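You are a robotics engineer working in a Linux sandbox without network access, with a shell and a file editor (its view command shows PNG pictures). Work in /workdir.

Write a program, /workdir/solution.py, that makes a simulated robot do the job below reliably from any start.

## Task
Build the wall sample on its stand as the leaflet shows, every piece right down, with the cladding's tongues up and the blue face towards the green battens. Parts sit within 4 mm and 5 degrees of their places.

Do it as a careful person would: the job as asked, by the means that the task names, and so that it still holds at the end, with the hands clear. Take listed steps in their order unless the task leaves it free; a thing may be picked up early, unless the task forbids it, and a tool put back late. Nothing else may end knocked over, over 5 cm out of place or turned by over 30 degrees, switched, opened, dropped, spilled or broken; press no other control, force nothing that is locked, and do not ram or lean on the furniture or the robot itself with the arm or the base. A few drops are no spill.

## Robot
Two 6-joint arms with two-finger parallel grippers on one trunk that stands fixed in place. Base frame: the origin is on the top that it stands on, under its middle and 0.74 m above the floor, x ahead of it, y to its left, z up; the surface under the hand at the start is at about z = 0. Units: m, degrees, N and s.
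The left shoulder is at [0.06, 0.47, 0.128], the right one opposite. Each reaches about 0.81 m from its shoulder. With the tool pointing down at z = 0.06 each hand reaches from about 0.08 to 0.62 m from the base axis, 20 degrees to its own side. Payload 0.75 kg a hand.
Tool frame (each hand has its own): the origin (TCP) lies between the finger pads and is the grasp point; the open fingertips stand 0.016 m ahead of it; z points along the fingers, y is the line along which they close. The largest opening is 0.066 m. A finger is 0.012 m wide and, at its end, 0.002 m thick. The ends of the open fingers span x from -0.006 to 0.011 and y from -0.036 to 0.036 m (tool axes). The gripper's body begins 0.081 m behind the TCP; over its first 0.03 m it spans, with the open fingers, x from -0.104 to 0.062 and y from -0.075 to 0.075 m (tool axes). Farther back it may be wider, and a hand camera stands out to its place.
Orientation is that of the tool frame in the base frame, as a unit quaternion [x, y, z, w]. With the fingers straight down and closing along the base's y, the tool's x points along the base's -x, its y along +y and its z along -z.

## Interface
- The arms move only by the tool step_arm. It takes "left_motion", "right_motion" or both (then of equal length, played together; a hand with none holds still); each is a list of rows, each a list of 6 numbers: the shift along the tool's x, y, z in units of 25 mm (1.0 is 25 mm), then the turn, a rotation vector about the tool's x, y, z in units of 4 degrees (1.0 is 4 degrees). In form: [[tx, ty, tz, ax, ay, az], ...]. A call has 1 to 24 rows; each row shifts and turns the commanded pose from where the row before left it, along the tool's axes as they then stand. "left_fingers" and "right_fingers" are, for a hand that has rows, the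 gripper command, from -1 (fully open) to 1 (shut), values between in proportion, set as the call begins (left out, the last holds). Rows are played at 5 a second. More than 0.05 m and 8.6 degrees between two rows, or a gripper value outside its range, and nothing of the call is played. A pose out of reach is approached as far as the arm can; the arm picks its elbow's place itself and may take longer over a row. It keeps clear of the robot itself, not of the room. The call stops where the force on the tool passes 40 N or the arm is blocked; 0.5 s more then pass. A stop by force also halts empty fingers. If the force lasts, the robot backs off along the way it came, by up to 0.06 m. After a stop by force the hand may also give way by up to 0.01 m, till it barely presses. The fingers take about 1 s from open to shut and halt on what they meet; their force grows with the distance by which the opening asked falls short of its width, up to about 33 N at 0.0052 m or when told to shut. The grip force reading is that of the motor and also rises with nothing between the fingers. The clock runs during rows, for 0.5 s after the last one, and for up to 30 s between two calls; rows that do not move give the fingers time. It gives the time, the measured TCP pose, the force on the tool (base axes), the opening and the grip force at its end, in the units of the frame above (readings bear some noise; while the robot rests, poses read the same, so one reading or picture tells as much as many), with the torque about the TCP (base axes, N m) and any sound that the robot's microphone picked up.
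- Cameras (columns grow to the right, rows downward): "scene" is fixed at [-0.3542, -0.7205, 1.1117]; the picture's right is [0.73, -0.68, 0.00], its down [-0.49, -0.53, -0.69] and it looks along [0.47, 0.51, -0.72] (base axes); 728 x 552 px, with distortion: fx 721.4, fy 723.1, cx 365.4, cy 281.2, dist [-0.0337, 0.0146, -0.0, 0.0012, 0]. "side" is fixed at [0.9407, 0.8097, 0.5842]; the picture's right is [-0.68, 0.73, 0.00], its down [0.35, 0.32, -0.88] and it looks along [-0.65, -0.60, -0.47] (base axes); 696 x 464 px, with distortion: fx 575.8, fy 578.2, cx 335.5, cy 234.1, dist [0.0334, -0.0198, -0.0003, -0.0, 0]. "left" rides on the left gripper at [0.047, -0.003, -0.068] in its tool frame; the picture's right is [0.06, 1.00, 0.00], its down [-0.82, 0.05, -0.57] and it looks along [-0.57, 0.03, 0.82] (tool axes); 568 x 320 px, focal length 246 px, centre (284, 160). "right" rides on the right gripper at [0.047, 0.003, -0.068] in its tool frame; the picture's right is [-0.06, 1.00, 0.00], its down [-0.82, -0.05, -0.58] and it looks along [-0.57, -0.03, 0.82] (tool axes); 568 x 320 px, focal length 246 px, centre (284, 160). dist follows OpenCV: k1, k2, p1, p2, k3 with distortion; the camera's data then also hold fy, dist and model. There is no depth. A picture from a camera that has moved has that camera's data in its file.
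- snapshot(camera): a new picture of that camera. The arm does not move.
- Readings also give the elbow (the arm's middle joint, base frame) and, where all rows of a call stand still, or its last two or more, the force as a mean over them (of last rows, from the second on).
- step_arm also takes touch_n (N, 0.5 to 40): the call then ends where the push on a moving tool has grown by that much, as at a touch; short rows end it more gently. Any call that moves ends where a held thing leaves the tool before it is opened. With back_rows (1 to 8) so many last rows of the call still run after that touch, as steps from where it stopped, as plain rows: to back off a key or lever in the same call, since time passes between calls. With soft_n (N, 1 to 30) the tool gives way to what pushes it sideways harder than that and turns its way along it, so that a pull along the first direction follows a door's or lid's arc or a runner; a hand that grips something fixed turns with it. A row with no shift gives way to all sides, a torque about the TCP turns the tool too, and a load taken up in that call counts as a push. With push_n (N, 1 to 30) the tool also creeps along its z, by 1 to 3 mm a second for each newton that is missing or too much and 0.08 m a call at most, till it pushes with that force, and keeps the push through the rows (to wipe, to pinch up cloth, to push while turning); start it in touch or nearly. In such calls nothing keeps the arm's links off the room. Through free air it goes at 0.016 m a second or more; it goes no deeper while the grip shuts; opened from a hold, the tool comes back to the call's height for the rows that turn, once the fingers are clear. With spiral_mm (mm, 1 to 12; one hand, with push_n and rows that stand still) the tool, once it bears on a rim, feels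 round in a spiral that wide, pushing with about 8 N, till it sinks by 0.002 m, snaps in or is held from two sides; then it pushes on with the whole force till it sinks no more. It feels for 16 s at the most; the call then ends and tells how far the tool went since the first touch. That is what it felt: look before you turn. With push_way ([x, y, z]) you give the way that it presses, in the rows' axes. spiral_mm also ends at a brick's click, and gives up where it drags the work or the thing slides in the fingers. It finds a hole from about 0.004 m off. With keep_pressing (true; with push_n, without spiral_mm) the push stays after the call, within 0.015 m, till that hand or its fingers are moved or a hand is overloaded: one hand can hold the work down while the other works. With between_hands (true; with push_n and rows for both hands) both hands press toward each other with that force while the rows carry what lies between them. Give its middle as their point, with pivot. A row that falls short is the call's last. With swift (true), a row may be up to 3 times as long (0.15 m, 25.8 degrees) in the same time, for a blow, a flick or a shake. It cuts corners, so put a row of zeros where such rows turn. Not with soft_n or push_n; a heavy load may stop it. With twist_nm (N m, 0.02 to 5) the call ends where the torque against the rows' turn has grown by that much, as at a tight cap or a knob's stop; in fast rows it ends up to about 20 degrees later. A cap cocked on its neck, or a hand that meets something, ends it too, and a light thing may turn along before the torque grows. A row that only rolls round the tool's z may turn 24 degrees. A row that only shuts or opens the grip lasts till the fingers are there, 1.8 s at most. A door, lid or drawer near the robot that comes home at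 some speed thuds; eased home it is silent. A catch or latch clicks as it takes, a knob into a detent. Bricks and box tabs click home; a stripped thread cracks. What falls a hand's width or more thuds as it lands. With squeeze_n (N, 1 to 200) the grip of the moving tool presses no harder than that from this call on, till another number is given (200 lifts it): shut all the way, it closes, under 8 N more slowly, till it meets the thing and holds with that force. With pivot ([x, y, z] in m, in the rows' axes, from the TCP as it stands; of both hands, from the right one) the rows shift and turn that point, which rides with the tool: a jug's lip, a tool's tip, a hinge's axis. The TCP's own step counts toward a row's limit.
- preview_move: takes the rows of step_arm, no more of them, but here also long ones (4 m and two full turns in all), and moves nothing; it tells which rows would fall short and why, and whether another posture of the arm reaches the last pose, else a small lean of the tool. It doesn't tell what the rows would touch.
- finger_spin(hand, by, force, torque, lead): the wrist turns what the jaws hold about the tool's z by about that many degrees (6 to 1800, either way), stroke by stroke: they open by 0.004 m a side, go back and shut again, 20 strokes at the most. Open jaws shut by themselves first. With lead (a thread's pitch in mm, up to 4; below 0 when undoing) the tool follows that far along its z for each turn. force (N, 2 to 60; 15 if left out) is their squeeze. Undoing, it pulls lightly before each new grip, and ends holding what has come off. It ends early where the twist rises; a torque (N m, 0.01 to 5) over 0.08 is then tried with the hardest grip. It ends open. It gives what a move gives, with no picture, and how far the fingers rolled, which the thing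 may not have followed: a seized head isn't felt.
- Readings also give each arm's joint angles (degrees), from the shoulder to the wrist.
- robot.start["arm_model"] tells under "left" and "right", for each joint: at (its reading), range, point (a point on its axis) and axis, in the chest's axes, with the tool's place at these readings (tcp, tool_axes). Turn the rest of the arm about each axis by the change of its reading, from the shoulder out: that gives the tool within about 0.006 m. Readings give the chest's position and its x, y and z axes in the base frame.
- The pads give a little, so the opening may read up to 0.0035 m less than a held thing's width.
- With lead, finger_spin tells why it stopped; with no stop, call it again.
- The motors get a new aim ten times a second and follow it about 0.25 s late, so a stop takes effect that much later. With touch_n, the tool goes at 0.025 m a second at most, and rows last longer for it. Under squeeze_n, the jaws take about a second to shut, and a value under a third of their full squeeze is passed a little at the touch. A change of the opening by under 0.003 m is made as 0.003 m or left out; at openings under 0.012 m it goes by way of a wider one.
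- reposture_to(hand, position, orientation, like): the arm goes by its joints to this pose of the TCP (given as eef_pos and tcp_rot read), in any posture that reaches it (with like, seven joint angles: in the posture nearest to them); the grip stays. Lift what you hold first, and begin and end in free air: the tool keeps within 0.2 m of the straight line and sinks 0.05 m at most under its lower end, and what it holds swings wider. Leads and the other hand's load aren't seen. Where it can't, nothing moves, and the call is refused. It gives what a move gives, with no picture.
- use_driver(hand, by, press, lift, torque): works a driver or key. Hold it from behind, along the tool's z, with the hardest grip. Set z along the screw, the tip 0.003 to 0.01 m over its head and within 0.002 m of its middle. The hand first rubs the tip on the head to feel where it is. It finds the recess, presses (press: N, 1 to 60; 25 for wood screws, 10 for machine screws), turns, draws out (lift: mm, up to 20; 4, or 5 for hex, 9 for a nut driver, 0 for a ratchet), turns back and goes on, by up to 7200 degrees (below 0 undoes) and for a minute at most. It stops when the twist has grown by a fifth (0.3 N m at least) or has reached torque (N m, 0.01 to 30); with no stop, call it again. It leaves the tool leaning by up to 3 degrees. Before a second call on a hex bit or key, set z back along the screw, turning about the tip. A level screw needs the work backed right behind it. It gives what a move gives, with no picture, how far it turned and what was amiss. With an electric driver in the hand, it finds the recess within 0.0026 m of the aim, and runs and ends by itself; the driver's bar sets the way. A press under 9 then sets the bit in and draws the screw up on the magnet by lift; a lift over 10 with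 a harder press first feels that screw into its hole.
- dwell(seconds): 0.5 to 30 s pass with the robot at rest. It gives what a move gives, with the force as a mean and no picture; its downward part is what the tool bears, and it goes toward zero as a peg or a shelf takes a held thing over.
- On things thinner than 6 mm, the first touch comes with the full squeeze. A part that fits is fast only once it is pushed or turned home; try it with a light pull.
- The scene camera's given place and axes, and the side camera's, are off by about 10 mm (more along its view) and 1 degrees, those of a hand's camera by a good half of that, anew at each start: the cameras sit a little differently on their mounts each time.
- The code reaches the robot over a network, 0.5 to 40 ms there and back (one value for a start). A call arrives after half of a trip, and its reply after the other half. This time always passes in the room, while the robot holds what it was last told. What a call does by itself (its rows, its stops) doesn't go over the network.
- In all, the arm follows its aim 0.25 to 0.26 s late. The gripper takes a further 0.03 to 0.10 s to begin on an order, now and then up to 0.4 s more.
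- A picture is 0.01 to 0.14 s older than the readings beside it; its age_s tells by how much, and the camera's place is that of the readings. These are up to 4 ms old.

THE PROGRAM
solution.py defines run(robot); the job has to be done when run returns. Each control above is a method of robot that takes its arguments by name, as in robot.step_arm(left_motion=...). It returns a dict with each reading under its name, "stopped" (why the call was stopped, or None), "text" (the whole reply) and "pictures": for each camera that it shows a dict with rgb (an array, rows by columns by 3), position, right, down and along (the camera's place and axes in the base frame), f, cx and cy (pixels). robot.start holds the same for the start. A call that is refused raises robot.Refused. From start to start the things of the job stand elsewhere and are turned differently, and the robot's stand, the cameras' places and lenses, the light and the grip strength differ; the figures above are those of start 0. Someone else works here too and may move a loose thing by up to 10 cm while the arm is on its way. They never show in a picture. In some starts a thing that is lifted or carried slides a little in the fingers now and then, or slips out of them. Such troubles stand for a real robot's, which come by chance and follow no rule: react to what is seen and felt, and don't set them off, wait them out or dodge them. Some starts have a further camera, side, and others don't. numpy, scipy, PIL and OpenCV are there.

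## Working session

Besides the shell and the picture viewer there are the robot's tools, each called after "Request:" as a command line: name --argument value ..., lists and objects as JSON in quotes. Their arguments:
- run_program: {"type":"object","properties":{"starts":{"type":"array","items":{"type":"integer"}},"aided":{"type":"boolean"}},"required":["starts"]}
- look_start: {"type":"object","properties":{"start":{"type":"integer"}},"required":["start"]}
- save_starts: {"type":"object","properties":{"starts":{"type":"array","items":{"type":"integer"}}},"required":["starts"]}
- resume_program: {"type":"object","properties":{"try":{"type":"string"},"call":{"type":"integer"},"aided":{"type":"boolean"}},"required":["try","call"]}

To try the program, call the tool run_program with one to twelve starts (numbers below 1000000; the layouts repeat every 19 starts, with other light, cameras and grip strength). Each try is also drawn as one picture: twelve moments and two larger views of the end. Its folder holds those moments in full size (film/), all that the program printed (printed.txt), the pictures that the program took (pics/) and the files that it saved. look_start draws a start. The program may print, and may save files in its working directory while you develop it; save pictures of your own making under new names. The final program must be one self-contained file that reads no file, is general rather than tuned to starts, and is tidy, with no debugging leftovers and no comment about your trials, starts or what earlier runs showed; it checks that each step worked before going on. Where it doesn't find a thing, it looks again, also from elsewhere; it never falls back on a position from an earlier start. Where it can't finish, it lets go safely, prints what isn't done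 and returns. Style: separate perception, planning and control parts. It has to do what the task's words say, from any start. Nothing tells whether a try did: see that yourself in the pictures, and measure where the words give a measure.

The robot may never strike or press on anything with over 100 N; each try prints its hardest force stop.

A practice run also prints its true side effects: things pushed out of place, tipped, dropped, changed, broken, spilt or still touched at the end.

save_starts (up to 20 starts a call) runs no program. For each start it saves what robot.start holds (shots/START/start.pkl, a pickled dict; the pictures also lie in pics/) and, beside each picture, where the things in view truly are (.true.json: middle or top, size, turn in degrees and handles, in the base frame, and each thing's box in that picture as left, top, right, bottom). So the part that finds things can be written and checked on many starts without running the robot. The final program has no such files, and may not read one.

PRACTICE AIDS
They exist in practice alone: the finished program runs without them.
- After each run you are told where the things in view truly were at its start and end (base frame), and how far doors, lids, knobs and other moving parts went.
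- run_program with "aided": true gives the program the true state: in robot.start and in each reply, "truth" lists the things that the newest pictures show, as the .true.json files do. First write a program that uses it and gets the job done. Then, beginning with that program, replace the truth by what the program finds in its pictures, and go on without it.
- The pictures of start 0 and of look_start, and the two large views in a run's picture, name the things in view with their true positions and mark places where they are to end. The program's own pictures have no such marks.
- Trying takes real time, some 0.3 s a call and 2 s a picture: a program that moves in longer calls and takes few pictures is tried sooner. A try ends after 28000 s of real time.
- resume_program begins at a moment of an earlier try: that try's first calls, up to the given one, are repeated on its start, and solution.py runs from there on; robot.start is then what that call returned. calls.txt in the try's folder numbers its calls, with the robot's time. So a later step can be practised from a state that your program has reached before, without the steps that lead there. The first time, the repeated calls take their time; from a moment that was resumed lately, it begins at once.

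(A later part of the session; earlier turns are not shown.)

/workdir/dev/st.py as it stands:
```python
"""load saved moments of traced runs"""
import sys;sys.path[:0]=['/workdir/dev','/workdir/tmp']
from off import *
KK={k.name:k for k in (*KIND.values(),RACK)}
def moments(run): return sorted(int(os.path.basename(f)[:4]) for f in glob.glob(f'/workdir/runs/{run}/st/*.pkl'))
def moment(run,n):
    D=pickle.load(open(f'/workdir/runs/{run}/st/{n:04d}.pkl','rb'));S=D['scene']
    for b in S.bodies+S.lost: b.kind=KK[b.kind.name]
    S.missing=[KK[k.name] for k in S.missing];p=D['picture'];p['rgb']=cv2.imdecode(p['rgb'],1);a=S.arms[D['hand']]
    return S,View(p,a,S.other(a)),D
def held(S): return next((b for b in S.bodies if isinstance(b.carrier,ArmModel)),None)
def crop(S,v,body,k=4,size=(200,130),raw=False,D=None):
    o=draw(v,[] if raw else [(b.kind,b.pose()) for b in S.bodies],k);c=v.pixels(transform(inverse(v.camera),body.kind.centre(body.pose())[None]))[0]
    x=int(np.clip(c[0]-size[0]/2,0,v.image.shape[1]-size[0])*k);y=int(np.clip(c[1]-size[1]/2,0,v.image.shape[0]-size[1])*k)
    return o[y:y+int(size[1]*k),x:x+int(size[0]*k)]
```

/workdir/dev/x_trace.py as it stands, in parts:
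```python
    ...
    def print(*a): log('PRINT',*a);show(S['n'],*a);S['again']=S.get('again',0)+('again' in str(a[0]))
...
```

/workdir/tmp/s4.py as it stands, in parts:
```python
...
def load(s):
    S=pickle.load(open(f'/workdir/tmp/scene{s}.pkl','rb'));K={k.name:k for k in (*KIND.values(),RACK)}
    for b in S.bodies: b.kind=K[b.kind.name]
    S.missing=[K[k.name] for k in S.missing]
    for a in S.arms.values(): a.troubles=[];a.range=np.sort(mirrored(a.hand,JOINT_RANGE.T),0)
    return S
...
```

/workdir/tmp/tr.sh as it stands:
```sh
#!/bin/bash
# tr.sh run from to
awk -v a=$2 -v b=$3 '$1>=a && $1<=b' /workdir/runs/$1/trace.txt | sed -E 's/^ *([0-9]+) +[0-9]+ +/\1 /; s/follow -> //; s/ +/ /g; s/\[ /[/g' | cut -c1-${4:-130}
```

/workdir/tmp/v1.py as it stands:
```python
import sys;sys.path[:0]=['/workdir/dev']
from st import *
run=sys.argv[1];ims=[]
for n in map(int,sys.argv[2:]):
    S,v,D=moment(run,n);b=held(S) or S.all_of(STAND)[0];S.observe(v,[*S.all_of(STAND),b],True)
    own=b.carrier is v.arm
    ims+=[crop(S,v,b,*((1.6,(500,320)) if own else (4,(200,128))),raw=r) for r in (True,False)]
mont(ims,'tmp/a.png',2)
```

```bash
cd /workdir; tmp/tr.sh 018_start36 643 835 150
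```

```text
643 find_released 
643 see l stand n74 q 0.74/0.74 d [-0.3 0.3 0. 0. 0. -0. ] 
643 see r stand n133 q 0.49/0.50 d [-0.1 -0.1 0. -0. -0. -0. ] 
643 see l batten n34 q 0.70 d [-0. 0.1 0.1 -0. 0.1 0.1] err[-0.8 -1.1 -1.7] yaw-0.6 tilt 0.4/0
643 see r batten n20 q 0.67 d [-0.1 0. -0.2 0. -0.1 -0.2] err[-1. -1.1 -1.9] yaw-0.8 tilt 0.5/0
643 find_released -> merit 0.50 off [-0.4 -0. -1.9 0.2 -0.4 -0.8] err[-1. -1.1 -1.9] yaw-0.8 tilt 0.5/0
643 seat -> True
643 next_move -> fibre board left w22 lean14 cost1 at[290.6 308. 171.5] grasp[0. 0. 165.] 
643 take 
644 r n1 e[-2.2 -3.2 -2.5] dq[-36 -1 6 18 -1 -32] F[4 1 6] q[-24 -35 96 2 115 -3]
645 fingers -> 38.0 reads 38.0 force 0.1
646 l n1 e[0.7 1.8 1.3] dq[8 -5 2 -6 -3 5] F[5 -6 5] q[-39 -23 114 6 79 -43]
647 see l stand n112 q 0.72/0.76 d [0.6 0.3 0.3 0. -0.1 -0.1] 
647 see l leafle n32 q 0.75/0.76 d [0.5 -0.6 0.1 -0. -0. -0. ] 
647 see l rack n29 q 0.84/0.86 d [-0.2 0.4 0.2 0. 0. -0. ] 
647 see l fibre n59 q 0.76/0.76 d [0.2 -0.3 0.3 -0.1 -0. 0.1] err[-0.6 -0.6 0.5] yaw-0.1 tilt 0.3/0
648 l n2 e[0.1 -0.1 -0.1] dq[2 0 0 -3 -2 6] F[2 1 4]
649 see l fibre n69 q 0.78/0.78 d [0.1 0. 0. 0. 0. 0. ] err[-0.5 -0.5 0.6] yaw-0.0 tilt 0.2/0
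650 lT n1 e[-0.9 -0.2 0.9] dq[-1 -2 0 -1 2 2] F[3 1 4]
651 lT n1 e[-1.4 -0.8 0.7] dq[-1 -2 0 -3 1 5] F[1 -1 4]
652 lT n1 e[-0.3 0.9 0.3] dq[-3 -2 1 5 1 -5] F[1 0 4]
653 see l fibre n67 q 0.82/0.82 d [0. -0. 0.1 0. -0. -0. ] err[-0.5 -0.5 0.6] yaw-0.1 tilt 0.2/0
654 fingers -> 0.0 reads 21.4 force 33.1
654 grip -> slid [-0.4 0. -0.2 0. 0.3 0. ]
654 back_off 
655 lT n1 e[-1.5 0.4 -1.8] dq[-1 -2 5 0 -2 0] F[0 0 -7]
656 l n3 e[-1.3 1.1 -1.3] dq[-1 -2 4 1 -1 -3] F[-2 0 -8]
657 see l stand n120 q 0.74/0.76 d [0. 0.2 -0.1 0. -0. -0. ] 
657 see l fibre n47 q 0.83/0.83 d [-0.4 -0.1 0.3 -0. -0.1 -0.4] err[-0.5 -1.7 1. ] yaw-0.0 tilt 0.3/0
657 insert 
658 l n1 e[-1.4 -0.3 -1.1] dq[-3 0 2 1 1 0] F[0 1 -9] q[-43 -25 100 -3 90 -5]
659 l n1 e[1.4 -0.6 0. ] dq[1 5 -6 0 4 4] F[-6 5 -9] q[-43 -13 87 -6 86 14]
660 l n1 e[0.8 -1.5 -0.7] dq[-1 3 -3 1 0 -2] F[-8 9 -8] q[-48 6 77 -7 85 17]
660 post_observer 
661 fingers -> 66.0 reads 65.9 force 0.0
663 r n1 e[3. -2. -9.6] dq[-2 7 0 -13 -4 6] F[1 -1 4] q[36 7 108 73 63 8]
664 see l fibre n48 q 0.71/0.81 d [0.4 1.9 0.6 0.7 0. -0.1] err[-1.2 -1. 0.9] yaw0.0 tilt 0.7/0
665 see r stand n162 q 0.55/0.55 d [1.3 -1.2 -0.3 0.1 0.1 0.3] 
665 see r fibre n56 q 0.68/0.68 d [-0.4 -2.3 0.3 -0.7 0.1 -0. ] err[-1.5 -1.7 1.2] yaw0.0 tilt 0.1/0
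666 l n1 e[2.3 0.3 -0.4] dq[2 2 -2 1 0 -1] F[8 -10 4]
667 l n3 e[-0.4 0.6 -0.9] dq[-1 0 2 3 0 0] F[10 -9 3]
668 l n1 e[0. -0.1 0.9] dq[-2 0 -2 4 1 -1] F[-1 1 -8]
669 l n1 e[0.6 0.9 -0.8] dq[2 0 2 -2 -1 -1] F[5 -8 2]
670 l n1 e[-0.3 0.4 3. ] dq[0 -1 -5 1 6 0] F[-5 8 -6]
671 see l fibre n45 q 0.64/0.83 d [0.8 -0.2 -0.9 -0.3 -0.1 0.2] err[-1.2 -1. 1.2] yaw0.1 tilt 0.3/0
672 see r stand n161 q 0.55/0.55 d [0. 0.2 0.2 -0. -0. -0.1] 
672 see r fibre n58 q 0.55/0.55 d [0.1 0.3 -0.6 0.5 -0. -0.2] err[-1.1 -1.7 0.5] yaw-0.0 tilt 0.2/0
673 l n1 e[-0.6 -0.1 -0.1] dq[-2 0 1 2 0 -1] F[-6 8 -6]
674 see l fibre n45 q 0.77/0.82 d [-0.1 -0.4 -0.1 -0.1 -0. 0. ] err[-0.8 -1.7 0.8] yaw-0.1 tilt 0.2/0
675 see r stand n158 q 0.56/0.56 d [0.1 0.1 0.1 -0. -0. -0. ] 
675 see r fibre n57 q 0.57/0.59 d [0.1 0.3 -0.1 0.1 -0.1 -0.1] err[-0.8 -1.7 0.6] yaw-0.2 tilt 0.1/0
676 lT n1 e[0.6 -0.1 -0.6] dq[1 1 0 0 0 1] F[1 -1 3]
677 see r stand n157 q 0.56/0.56 d [0. -0. 0.1 -0. -0. -0. ] 
677 see r fibre n53 q 0.59/0.62 d [0.5 0.4 0.2 0.1 -0.2 -0.1] err[-0.3 -1.1 0.2] yaw-0.1 tilt 0.2/0
678 lT n1 e[-0.1 -0.5 0. ] dq[1 0 0 -4 -1 0] F[3 -5 3]
679 see r stand n157 q 0.56/0.56 d [-0.2 0.1 0. -0. -0. -0. ] 
679 see r fibre n53 q 0.44/0.58 d [0.3 -0.3 -6.7 -0.6 -0. -0.2] err[0.4 0.3 0.7] yaw-0.1 tilt 0.6/0
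680 lT n1 e[0.3 -0.5 0.9] dq[1 -1 0 -3 -2 3] F[1 0 6]
681 l n1 e[0. -0.2 -0.9] dq[1 0 2 -3 -2 2] F[2 -3 -4]
682 l n1 e[0.3 0.2 -0.4] dq[1 0 0 -1 0 1] F[0 2 -8]
683 see l stand n16 q 0.82/0.84 d [0.4 -0.8 -0.2 -0.1 -0. -0.2] 
683 see l fibre n52 q 0.82/0.86 d [0.3 -0. 0.1 -0. -0. 0.2] err[0.3 0.6 0.9] yaw0.3 tilt 0.1/1
684 see r stand n154 q 0.56/0.56 d [-0.1 0.2 0.1 -0. -0. 0.1] 
684 see r fibre n52 q 0.57/0.57 d [-1.3 -0.7 0.2 -0. 0.4 -0.1] err[-0.3 -0.2 1.1] yaw0.1 tilt 0.4/1
685 l n1 e[-0.7 -0.5 -0.6] dq[-2 1 -1 1 2 -3] F[-8 9 -6]
686 l n1 e[1.4 0.9 -0.5] dq[2 1 -1 0 1 0] F[5 -8 0]
687 l n1 e[0.1 -0.6 -0.6] dq[1 0 2 -4 -4 2] F[8 -9 3]
688 l n1 e[-1.4 -0.1 0.3] dq[-3 0 0 3 2 -2] F[-4 4 -8]
689 see l stand n18 q 0.79/0.80 d [-0.1 -0.1 0. 0. 0. -0. ] 
689 see l fibre n48 q 0.79/0.86 d [0. -0.2 -0.1 -0. -0.1 0.1] err[-0.6 -0.8 1.2] yaw-0.0 tilt 0.3/0
690 see r stand n154 q 0.58/0.57 d [0.4 0.1 -0.1 0. -0. 0. ] 
690 see r fibre n52 q 0.56/0.55 d [0.7 0.1 -0.3 0. -0.2 -0.1] err[-0.4 -0.7 1. ] yaw-0.1 tilt 0.2/0
691 l n1 e[1.2 1.2 0.7] dq[3 1 -3 -1 4 1] F[-2 1 -4]
692 l n1 e[0.2 -0.5 -0.1] dq[0 0 1 -1 -2 1] F[7 -8 1]
693 l n1 e[-0.1 -0.3 -0.1] dq[0 0 0 -1 -1 1] F[5 -4 -1]
694 see l stand n16 q 0.83/0.80 d [-0.2 0.1 0. 0. 0. 0. ] 
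694 see l fibre n48 q 0.87/0.88 d [0.1 -0.2 -0. -0. -0. 0.1] err[-0.1 -0.1 0.8] yaw0.0 tilt 0.1/0
695 see r stand n154 q 0.57/0.57 d [0.2 0.1 -0. -0. -0. 0. ] 
695 see r fibre n52 q 0.57/0.55 d [0.5 -0.4 -0.1 -0.1 -0.1 -0.1] err[-0.3 -1.2 0.8] yaw-0.0 tilt 0.2/0
696 l n1 e[-0. -0.6 0. ] dq[0 1 -1 -1 -1 1] F[7 -8 1]
697 l n1 e[0. 0.2 -0.7] dq[-1 0 2 2 -2 2] F[9 -10 2]
698 l n1 e[-0.9 0. -0.2] dq[-1 -1 1 0 0 -1] F[-3 1 -5]
699 l n1 e[0.8 0.6 0.5] dq[2 0 0 -2 0 1] F[-5 4 -4]
700 see l stand n16 q 0.77/0.87 d [0.2 0. 0. 0. 0. -0. ] 
700 see l fibre n48 q 0.85/0.86 d [0. 0.4 0.2 0.1 -0. 0.1] err[0.2 -1. 0.6] yaw0.2 tilt 0.3/1
701 see r stand n155 q 0.56/0.56 d [-0.1 0. 0.1 -0. 0. 0. ] 
701 see r fibre n51 q 0.57/0.54 d [-1. -0.1 -0.1 0.1 0.3 -0. ] err[-0.2 -1.2 0.5] yaw0.2 tilt 0.3/1
702 lT n1 e[0.9 0.6 2.4] dq[1 -2 -1 1 0 -1] F[-1 3 6]
703 see r stand n155 q 0.56/0.56 d [0. 0.1 0. -0. 0. 0. ] 
703 see r fibre n48 q 0.54/0.55 d [0.2 -0.4 -0. -0.1 -0. -0.1] err[0. -1.2 0.4] yaw0.1 tilt 0.2/1
704 lT n1 e[1.1 0.4 11.3] dq[2 -9 -8 0 5 0] F[-1 0 16]
705 see r stand n153 q 0.55/0.55 d [0.1 0.1 0. -0. 0. 0. ] 
705 see r fibre n48 q 0.52/0.55 d [0.4 -1.4 -0. -0.4 -0.1 -0.1] err[-0.6 -1.5 0.2] yaw-0.1 tilt 0.7/0
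706 see l fibre n49 q 0.84/0.86 d [0.1 -0.2 0.1 -0.1 0. 0.1] err[-0.2 -0.6 0.3] yaw-0.0 tilt 0.6/0
707 see r stand n154 q 0.55/0.55 d [0. 0. 0. -0. 0. 0.] 
707 see r fibre n48 q 0.55/0.56 d [0.4 -0.3 -0. -0.1 -0.1 -0.1] err[-0. -0.8 0.3] yaw-0.1 tilt 0.5/0
708 lT n1 e[-0.8 -1.1 0.2] dq[-2 1 -2 0 2 -2] F[1 -1 -6]
709 l n1 e[0. -0.4 1.4] dq[-2 -1 -1 4 -1 -4] F[-4 8 -5]
710 l n1 e[1. 0. 1.4] dq[1 -1 -1 -1 -1 -1] F[-2 0 0]
711 l n1 e[-1.4 -0.3 -1.1] dq[-2 1 0 0 2 1] F[1 -1 2]
712 l n1 e[1.5 0.8 -1.3] dq[3 1 2 -1 -2 2] F[6 -8 2]
713 see l stand n16 q 0.87/0.91 d [0.2 -0.5 -0. -0. 0. -0.2] 
713 see l fibre n48 q 0.83/0.85 d [-0. -0.5 -0. -0.2 -0. 0.1] err[-0.2 -0.8 0.8] yaw-0.6 tilt 0.1/0
714 see r stand n156 q 0.57/0.56 d [-0.1 -0. 0.1 -0. 0. 0.1] 
714 see r fibre n51 q 0.54/0.54 d [0.1 -0.7 0.1 -0.2 -0. -0.1] err[-0.2 -1.1 0.8] yaw-0.8 tilt 0.3/0
715 l n1 e[-0.1 -0. -1.3] dq[0 2 0 -1 1 2] F[8 -7 0]
716 l n1 e[-0.5 -0.2 -1.2] dq[0 2 0 -1 1 2] F[7 -8 1]
717 l n1 e[-0.1 0. 0.5] dq[-2 -3 4 3 -6 -3] F[9 -8 2]
718 l n1 e[-0.3 0.3 1.5] dq[-1 -2 0 1 0 -4] F[-8 7 -7]
719 see l fibre n47 q 0.80/0.85 d [-0.1 0.4 0.2 0.1 -0. 0. ] err[-0.1 -1.9 0.7] yaw-0.6 tilt 0.3/0
720 see r stand n155 q 0.56/0.56 d [-0.1 0. 0. -0. 0. 0. ] 
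720 see r fibre n51 q 0.60/0.57 d [-0.1 0.2 -0.1 0. 0. -0.1] err[-0.1 -1.8 0.5] yaw-0.7 tilt 0.3/0
721 lT n1 e[0.6 -0.5 2.9] dq[1 -1 -4 -2 2 -1] F[0 -2 9]
722 see r stand n154 q 0.56/0.55 d [0.1 0.1 0. -0. 0. 0. ] 
722 see r fibre n50 q 0.57/0.56 d [0.1 -0.5 -0.1 -0.2 -0. -0. ] err[-0.2 -1.1 0.7] yaw-0.8 tilt 0.2/0
723 lT n1 e[0.6 0.5 11.4] dq[1 -8 -10 -1 9 1] F[2 2 16]
724 see r stand n155 q 0.56/0.56 d [0.1 0.1 0. -0. 0. 0. ] 
724 see r fibre n48 q 0.55/0.56 d [0.3 -1.2 0. -0.4 -0.1 -0.1] err[-1. -1.7 0.2] yaw-0.2 tilt 0.4/0
725 see l fibre n46 q 0.84/0.85 d [-0.1 -0.3 0. -0. -0. 0.1] err[-1.2 -1.9 0.3] yaw-0.2 tilt 0.3/0
726 see r stand n157 q 0.55/0.56 d [0. 0. 0. -0. 0. 0.] 
726 see r fibre n48 q 0.56/0.56 d [0.3 -0.2 -0.1 -0.1 -0.1 -0.1] err[-1.1 -2. 0.2] yaw-0.2 tilt 0.2/0
727 lT n1 e[0.1 -0.9 0.7] dq[-1 2 -5 1 4 0] F[2 -2 -5]
728 l n1 e[-1.1 0. 0.2] dq[-1 -2 2 0 -1 3] F[2 0 -2]
729 l n1 e[0.8 0.7 0.1] dq[1 1 -1 0 2 -1] F[-6 7 -6]
730 l n1 e[-0.8 -0.2 0.1] dq[-1 0 0 -1 2 1] F[3 -2 -1]
731 l n1 e[-0.4 -0.1 0. ] dq[-1 1 -1 0 2 1] F[2 -4 0]
732 see l stand n16 q 0.83/0.92 d [-0.1 -0.4 0. -0. 0. -0.2] 
732 see l fibre n48 q 0.85/0.85 d [0. 0.5 0.2 0.1 -0. 0. ] err[-0.2 -1.4 0.2] yaw0.0 tilt 0.0/0
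733 see r stand n157 q 0.57/0.57 d [-0.1 0. 0. -0. 0. 0.1] 
733 see r fibre n52 q 0.57/0.54 d [-0.3 -0.5 -0. -0.1 0.1 -0.1] err[-0.3 -1.7 0.2] yaw-0.1 tilt 0.1/0
734 lT n1 e[-0. -0.4 3.2] dq[-1 -2 -3 1 2 -1] F[3 -3 10]
735 see r stand n155 q 0.56/0.56 d [0.1 0.1 0. -0. 0. 0. ] 
735 see r fibre n53 q 0.56/0.53 d [0.6 -0.1 0.1 -0.2 -0.2 -0. ] err[-0.3 -0.8 0.4] yaw-0.1 tilt 0.1/0
736 lT n1 e[1.6 0.7 12.1] dq[4 -9 -9 -3 6 2] F[-2 3 16]
737 see r stand n152 q 0.54/0.54 d [0.1 0. 0. -0. 0. 0. ] 
737 see r fibre n50 q 0.54/0.54 d [0.9 -2.2 -0.2 -0.8 -0.3 -0.2] err[-0.3 -0.4 1. ] yaw-0.1 tilt 0.5/1
738 see l fibre n47 q 0.81/0.84 d [-0.1 -0.1 -0.1 0. -0.1 0.1] err[-0.5 -0.5 1.1] yaw-0.0 tilt 0.5/1
739 see r stand n157 q 0.55/0.55 d [-0. -0. 0. -0. 0. 0.] 
739 see r fibre n48 q 0.54/0.55 d [0.2 -0.2 -0.1 -0.1 -0. -0.1] err[-0.4 -0.6 0.9] yaw-0.1 tilt 0.5/1
740 lT n1 e[1.6 0.1 -0.3] dq[3 2 -1 -2 0 1] F[-2 2 -8]
740 post_observer 
741 fingers -> 66.0 reads 65.9 force 0.1
743 r n1 e[1.4 -1.4 0.4] dq[-4 1 -1 1 5 0] F[8 6 0] q[43 -2 110 76 56 31]
744 r n1 e[-1.2 -0.1 -1. ] dq[3 -1 2 -3 -4 -1] F[6 6 -1] q[53 -8 116 75 29 66]
745 l n1 e[0.6 -1.1 1.5] dq[0 1 -4 0 1 -1] F[6 -7 2]
746 l n1 e[0.1 -0.6 0.7] dq[-1 1 -2 1 1 -2] F[6 -8 2]
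747 see l fibre n49 q 0.84/0.84 d [0.1 0.1 -0. 0. 0. 0. ] err[-0.5 -0.1 0.7] yaw0.1 tilt 0.1/0
748 see r stand n129 q 0.56/0.56 d [-0.8 -0. 0.4 0. 0.1 -0.1] 
748 see r fibre n59 q 0.60/0.63 d [1.7 1.6 -0.3 0.6 -0.5 -0.1] err[0.5 0.8 0.4] yaw0.0 tilt 0.8/0
749 l n1 e[0.3 -0.1 -0.7] dq[0 0 1 1 -2 2] F[-7 9 -7]
750 l n1 e[-0.3 -0.4 -0. ] dq[-2 0 0 3 -1 -5] F[-5 7 -6]
751 see l fibre n49 q 0.81/0.85 d [0.1 -0.1 0.1 -0. 0. 0. ] err[0. 0.4 0.1] yaw-0.7 tilt 0.2/1
752 see r stand n130 q 0.56/0.56 d [-0.1 0.1 0.2 0. 0. -0. ] 
752 see r fibre n57 q 0.63/0.60 d [0.8 -0.7 0.2 -0.2 -0.2 -0.1] err[0.6 0. 0.2] yaw-0.7 tilt 0.3/1
753 l n1 e[0.5 0.4 -1.3] dq[1 2 0 0 1 -2] F[6 -9 0]
754 l n1 e[0.1 0.8 -1.4] dq[1 2 0 0 2 0] F[4 -5 -3]
755 l n1 e[-1. -1.3 0.3] dq[0 -1 1 -5 -3 2] F[9 -10 3]
756 l n1 e[-0.7 0.5 0.2] dq[0 -1 0 0 2 1] F[-4 6 -6]
757 see l fibre n47 q 0.75/0.85 d [-0.2 -0.2 0.1 -0. -0. 0.1] err[1.4 -0.4 0.3] yaw-0.1 tilt 0.2/1
758 see r stand n130 q 0.56/0.56 d [-0.2 0.3 0.1 0. 0. 0. ] 
758 see r fibre n57 q 0.61/0.63 d [0.2 0.9 0. 0.1 -0.1 -0.1] err[1.6 0.1 0.2] yaw-0.2 tilt 0.2/1
759 l n1 e[0.1 -0.4 1. ] dq[0 0 -2 -1 0 2] F[-6 8 -5]
760 l n1 e[0.5 -0.5 -0.8] dq[1 1 1 -1 -3 4] F[3 -3 3]
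761 l n1 e[0. 1.4 -0.9] dq[0 1 0 2 4 -1] F[-2 4 -7]
762 l n1 e[-0.2 0.4 -0.5] dq[0 0 1 0 1 -2] F[3 -2 -3]
763 see l fibre n49 q 0.81/0.86 d [0. 0.1 0.2 0. 0. 0. ] err[1.4 0.2 0.7] yaw-0.8 tilt 0.1/1
764 see r stand n129 q 0.55/0.55 d [-0.1 0.1 -0. 0. 0. -0. ] 
764 see r fibre n57 q 0.62/0.64 d [0.5 1. -0.1 0.3 -0.2 -0.1] err[1.6 0.8 0.5] yaw-0.9 tilt 0.3/1
765 lT n1 e[0.3 -1.1 3.9] dq[-1 -3 -3 0 -1 0] F[1 -2 9]
766 see r stand n124 q 0.56/0.56 d [-0. -0. -0. 0. 0. 0.] 
766 see r fibre n56 q 0.61/0.59 d [-0.1 -0.9 0.2 -0.3 0. 0. ] err[2.3 0.5 0.2] yaw-1.0 tilt 0.3/1
767 lT n1 e[0. -1.6 12.9] dq[-1 -9 -10 1 5 0] F[-1 -1 15]
768 see r stand n123 q 0.56/0.56 d [0.2 -0.1 -0. 0. 0. 0. ] 
768 see r fibre n56 q 0.62/0.58 d [0.4 -2.3 0.1 -0.8 -0.1 0. ] err[1.8 -0. 0.1] yaw-0.2 tilt 0.5/2
769 see l fibre n48 q 0.80/0.86 d [-0. -0.1 0.2 -0. -0. 0.2] err[1.7 -0.1 0.3] yaw-0.0 tilt 0.5/2
770 see r stand n125 q 0.56/0.56 d [0.1 0.1 -0. 0. 0. 0. ] 
770 see r fibre n56 q 0.59/0.58 d [0.3 -0.4 -0. -0.2 -0. -0. ] err[1.9 -0.3 0.3] yaw-0.0 tilt 0.4/2
771 lT n1 e[0.1 0.4 -2. ] dq[2 1 2 -3 -1 4] F[-2 2 -8]
772 l n1 e[0.5 -0.1 -0.2] dq[1 1 -1 -1 1 0] F[-1 -2 -7]
773 see l fibre n48 q 0.80/0.88 d [0.2 -0.3 -0.1 -0.1 0. 0.1] err[1.8 0.3 0.7] yaw-0.8 tilt 0.1/1
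774 see r stand n130 q 0.54/0.54 d [-0.1 -0. 0. 0. 0. -0. ] 
774 see r fibre n57 q 0.65/0.65 d [0.8 2. -0.2 0.6 -0.2 -0.1] err[2.3 1.3 0.5] yaw-1.0 tilt 0.6/1
775 l n1 e[-0.8 -0.3 1.2] dq[-1 -2 0 -1 0 2] F[-7 8 -7]
776 l n1 e[-0.4 -0.8 1.2] dq[-1 0 -3 0 2 0] F[-7 7 -6]
777 l n1 e[-0.4 -0.7 -1.4] dq[-1 1 2 0 -3 0] F[4 -6 2]
778 l n1 e[-0.4 0.2 -1.3] dq[0 1 1 -1 0 0] F[0 -1 -6]
779 see l fibre n48 q 0.80/0.88 d [-0. -0.4 0.1 -0.1 0. 0.1] err[2.2 1.6 0.8] yaw-0.9 tilt 0.3/2
780 see r stand n130 q 0.55/0.55 d [0. -0. 0. 0. 0. -0.] 
780 see r fibre n57 q 0.63/0.64 d [0.1 -0.4 0.1 -0.1 -0. -0. ] err[2.3 1.4 0.9] yaw-0.9 tilt 0.4/2
781 l n1 e[-0.1 -0.2 0.2] dq[0 -1 1 -1 -2 1] F[4 -8 0]
782 l n1 e[-0.6 0.1 0.6] dq[-1 -1 1 0 0 -2] F[-5 7 -6]
783 see l fibre n48 q 0.86/0.88 d [0. -0.9 -0.1 -0.3 0. 0.1] err[2.2 1.7 0.5] yaw-0.8 tilt 0.2/2
784 see r stand n130 q 0.55/0.55 d [-0. -0. 0. 0. 0. 0.] 
784 see r fibre n57 q 0.62/0.62 d [0.4 -0.2 0.1 -0.1 -0.1 -0.1] err[2.5 1.7 0.6] yaw-0.9 tilt 0.3/2
785 l n1 e[-0.3 -0.3 -1.1] dq[0 1 1 -1 -1 1] F[6 -10 2]
786 l n1 e[-0.5 0.1 -1.1] dq[0 1 1 -1 0 0] F[1 -2 -6]
787 l n1 e[-0.3 0.1 -0.4] dq[0 1 -1 -1 2 0] F[-1 0 -8]
788 l n1 e[-0.2 -0.1 0.1] dq[0 0 -1 0 1 -1] F[4 -6 -2]
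789 see l fibre n48 q 0.87/0.89 d [-0. -0.3 0.1 -0.1 0. 0.1] err[2.6 0.8 1.1] yaw-0.9 tilt 0.2/1
790 see r stand n130 q 0.54/0.54 d [-0.1 0.1 0. 0. 0. -0. ] 
790 see r fibre n57 q 0.61/0.64 d [0.4 0.6 -0. 0.2 -0.1 -0.1] err[2.8 1.1 1.1] yaw-1.0 tilt 0.2/1
791 lT n1 e[-0.5 -0.9 4.4] dq[-1 -3 -3 -2 1 2] F[2 -4 10]
792 see r stand n127 q 0.55/0.55 d [0. -0. 0. 0. -0. 0.] 
792 see r fibre n56 q 0.64/0.65 d [-0.5 -0.4 0.2 -0.1 0.1 -0. ] err[2.2 1.3 0.6] yaw-0.2 tilt 0.5/2
793 see l fibre n48 q 0.83/0.89 d [-0.2 -0.2 0.2 -0. -0. 0.1] err[2.1 1.2 0.8] yaw-0.1 tilt 0.4/2
794 see r stand n127 q 0.56/0.56 d [-0. 0. 0. 0. -0. -0.] 
794 see r fibre n56 q 0.64/0.64 d [-0.1 0.1 -0.1 0. 0.1 -0.1] err[2.1 1.3 0.6] yaw-0.2 tilt 0.5/2
795 lT n1 e[-0.1 -0.4 -2. ] dq[-1 2 1 1 -2 0] F[-2 0 -9]
796 l n1 e[-0.5 -0.8 1.4] dq[-2 -1 -2 2 0 0] F[-2 0 -7]
797 l n1 e[0.1 -0.3 -0. ] dq[1 -1 2 -2 -4 1] F[2 -4 2]
798 l n1 e[-0.1 0.6 0.9] dq[1 0 -2 -1 3 1] F[-6 7 -5]
799 l n1 e[-0. -1. -0.3] dq[-1 0 2 1 -5 -2] F[2 -2 3]
800 see l fibre n48 q 0.87/0.89 d [0.2 -0.2 -0.1 -0.1 0. 0. ] err[1.1 1.5 0.7] yaw0.1 tilt 0.3/2
801 see r stand n129 q 0.57/0.56 d [-0. -0. 0. 0. 0. 0.] 
801 see r fibre n57 q 0.64/0.65 d [0.7 1. -0.3 0.3 -0.2 -0.2] err[1.5 2.1 0.4] yaw-0.1 tilt 0.5/2
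802 l n1 e[-0.6 -0.6 -0. ] dq[-1 0 1 -1 -2 0] F[-7 8 -7]
803 l n1 e[-0.4 -0.5 0.8] dq[0 1 -3 -2 3 2] F[-7 6 -5]
804 l n1 e[-0.4 -0.5 -0.2] dq[0 0 0 -1 0 0] F[4 -8 2]
805 l n1 e[-0.4 -0.4 -0.3] dq[0 0 0 -1 0 0] F[3 -7 -1]
806 see l fibre n48 q 0.84/0.88 d [-0.1 -0.3 0.2 -0.1 0. 0.1] err[2.2 2.3 0.9] yaw-1.0 tilt 0.1/2
807 see r stand n130 q 0.55/0.55 d [-0. -0. 0. -0. 0. 0.] 
807 see r fibre n57 q 0.62/0.62 d [0.8 1.6 -0.3 0.6 -0.2 -0.2] err[2.6 3. 0.6] yaw-1.2 tilt 0.6/2
808 l n1 e[-1.8 -0.4 0.1] dq[-2 -3 3 -1 -3 0] F[-7 9 -6]
809 l n1 e[-0.8 -1.2 0.8] dq[-2 3 -5 0 6 -3] F[-8 4 -5]
810 l n1 e[-1.1 -0.2 -0. ] dq[0 -1 1 -2 0 3] F[5 -11 2]
811 l n1 e[-0.9 -0.4 0.2] dq[-1 -1 1 -2 -1 1] F[-3 2 -2]
812 see l fibre n49 q 0.83/0.87 d [-0. -0.7 0. -0.2 0. 0.1] err[1.8 2.4 0.2] yaw-1.1 tilt 0.1/2
813 see r stand n130 q 0.57/0.57 d [-0. 0. 0. 0. 0. -0.] 
813 see r fibre n57 q 0.61/0.62 d [0.5 1.7 -0.3 0.6 -0.2 -0.2] err[2.1 3.3 -0.1] yaw-1.3 tilt 0.5/2
814 l n1 e[-0.8 -0.7 0.1] dq[-1 -2 2 -1 -3 -2] F[-8 8 -6]
815 l n1 e[-0.7 -0.7 0.1] dq[-1 -1 1 -1 -2 0] F[-8 6 -6]
816 l n1 e[-0.7 -0.7 0.2] dq[-1 -1 1 -1 -2 0] F[-8 4 -5]
817 l n1 e[-0.1 -0.2 0.6] dq[-1 2 -4 1 5 2] F[-8 2 -3]
818 see l stand n15 q 0.05/0.67 d [-2.9 2.9 0.1 0.1 0. -0.9] 
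818 see l fibre n49 q 0.79/0.85 d [0. -0.2 0.2 -0.1 0. -0. ] err[5. 0.2 0.8] yaw0.7 tilt 0.4/2
819 see r stand n128 q 0.54/0.55 d [2.7 -2.4 0.7 -0. 0.2 0.9] 
819 see r fibre n57 q 0.63/0.62 d [0.1 -0.8 0.5 -0.4 -0.1 -0.1] err[2.1 1.4 -0.2] yaw-0.2 tilt 0.9/2
820 lT n1 e[-0.3 1.2 4.3] dq[1 -4 -2 0 4 1] F[4 -6 5]
821 see r stand n130 q 0.56/0.56 d [0.1 -0.1 -0.4 0. -0.1 0. ] 
821 see r fibre n56 q 0.61/0.64 d [0.6 1. -0.1 0.3 -0.2 -0.3] err[2. 2.8 -0.5] yaw-0.3 tilt 0.6/2
822 lT n1 e[-0.4 -0.6 11.8] dq[-2 -11 -6 3 3 -3] F[-2 0 16]
823 see r stand n123 q 0.56/0.56 d [-0. -0. -0.2 -0. -0. 0. ] 
823 see r fibre n56 q 0.65/0.64 d [0.1 -3. 0.7 -1. -0.1 -0.1] err[1.8 1.5 -0.3] yaw-0.3 tilt 0.8/2
824 see l fibre n48 q 0.74/0.76 d [0. -0.4 0. -0.1 -0. 0.1] err[1.5 1.3 -0.2] yaw-0.2 tilt 0.7/2
825 see r stand n127 q 0.55/0.56 d [0. -0. -0.1 0. -0. 0. ] 
825 see r fibre n55 q 0.65/0.64 d [0.1 -0.4 0.2 -0.2 -0. -0.1] err[1.6 1.2 0. ] yaw-0.3 tilt 0.5/2
826 lT n1 e[-0.9 0.4 -2. ] dq[-2 1 2 4 0 -4] F[-3 2 -8]
826 insert raised Setback('it does not go in')
826 PRINT Trying the fibre board again: it does not go in.
826 recover 
826 back_off 
826 set_down 
827 r n1 e[-1.5 -2.2 -3.9] dq[-34 -3 10 20 -4 -22] F[2 0 -6] q[-23 -35 96 2 115 -2]
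828 l n1 e[5.5 5.1 -0.7] dq[7 1 0 8 2 -1] F[0 0 -8] q[-48 -10 91 -3 80 13]
829 l n1 e[-1.7 1.6 1.7] dq[2 -7 5 -4 -3 0] F[-1 1 -8] q[-44 -14 84 2 89 11]
830 l n1 e[0.4 -1.3 -0.6] dq[1 0 2 -4 -4 2] F[5 -4 5] q[-38 -19 86 1 93 6]
831 STOPPED stopped in row 17 (left hand): the held thing left the tool; the commanded pose is now the measured one [([0.5084, 0.474, 0.2077], 0.0, [-
831 follow raised Setback('the left arm stopped: stopped in row 17 (left hand): the held thing left the tool; the commanded pose is now the measured o
831 set_down raised Setback('the left arm stopped: stopped in row 17 (left hand): the held thing left the tool; the commanded pose is now the measured
831 PRINT Freeing the left hand again: the left arm stopped: stopped in row 17 (left hand): the held thing left the tool; the commanded pose is now th
831 let_go 
832 fingers -> 22.0 reads 22.1 force 0.1
832 back_off 
833 lT n1 e[0.8 -0.8 -2.3] dq[-2 1 4 1 -5 1] F[0 1 -5]
834 l n3 e[0.5 -1.5 -1.4] dq[-2 -2 6 0 -7 -1] F[-12 0 -7]
834 seat fibre board
834 lose fibre board
834 seat -> False
```

View /workdir/runs/018_start36/film.png

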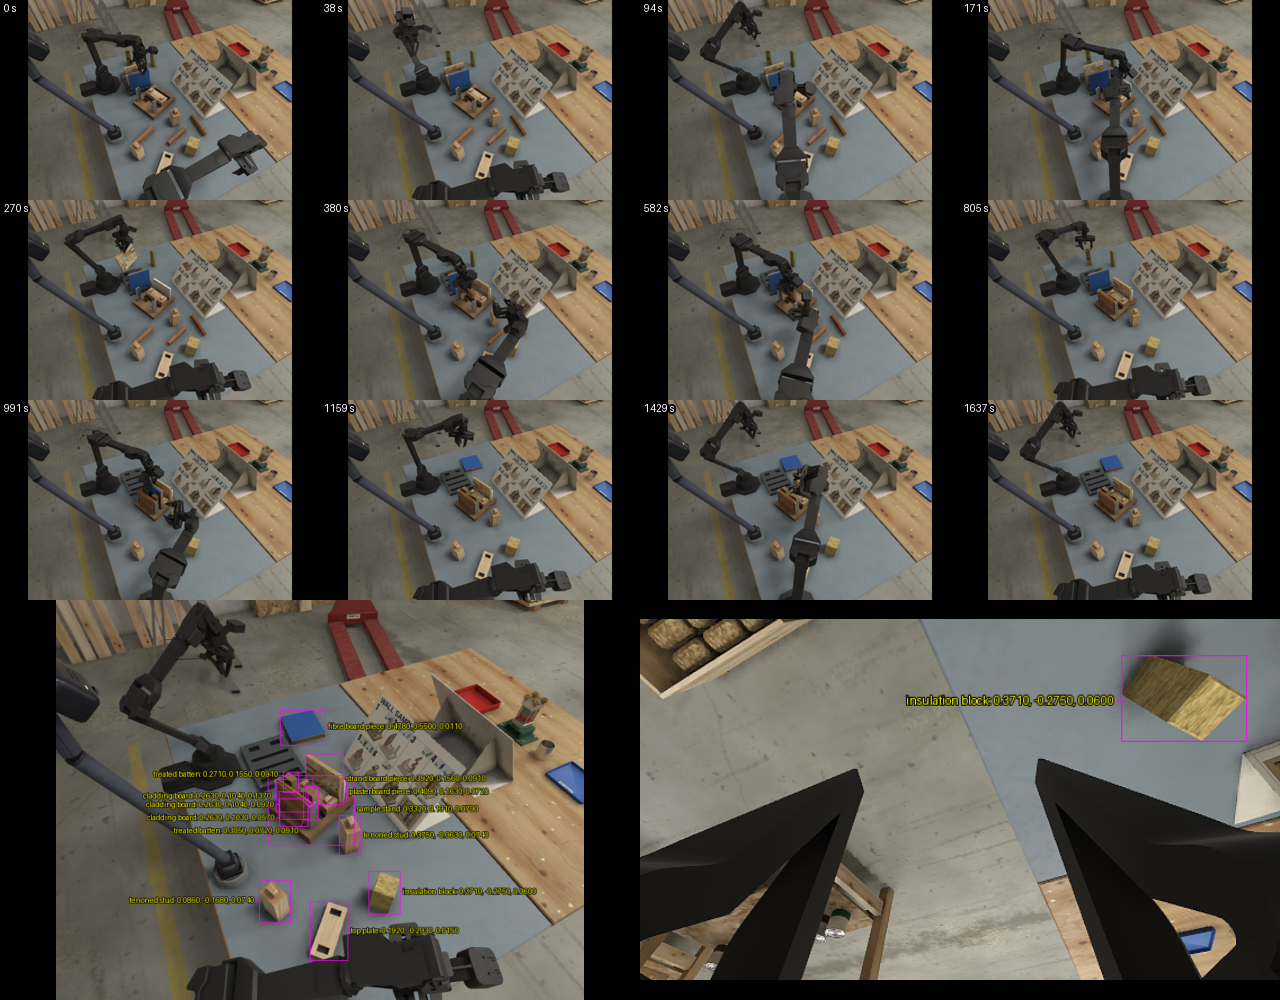

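```bash
cd /workdir; python3 tmp/v1.py 018_start36 700 701 789 790; cat > tmp/standpos.py <<'E'
import sys,pickle,glob
last=None
for f in sorted(glob.glob(f'runs/{sys.argv[1]}/st/*.pkl')):
    sys.path[:0]=['/workdir/dev'];import sol
    T=pickle.load(open(f,'rb'))['truth'];s=[(t['centre'],t['yaw']) for t in T if t['name']=='sample stand']
    if s and s!=last: print(f[-8:-4],s[0],end='; ');last=s
E
python3 tmp/standpos.py 018_start36
```

```text
0006 ([0.328, 0.149, 0.079], -157.0); 0325 ([0.331, 0.143, 0.198], -160.0); 0328 ([0.332, 0.141, 0.198], -159.0); 0332 ([0.331, 0.142, 0.201], -158.0); 0335 ([0.331, 0.141, 0.192], -158.0); 0337 ([0.332, 0.142, 0.165], -158.0); 0339 ([0.331, 0.132, 0.079], -158.0); 0426 ([0.331, 0.131, 0.079], -158.0); 0476 ([0.331, 0.132, 0.079], -158.0); 0735 ([0.331, 0.131, 0.079], -158.0); 0800 ([0.332, 0.131, 0.079], -158.0); 
```

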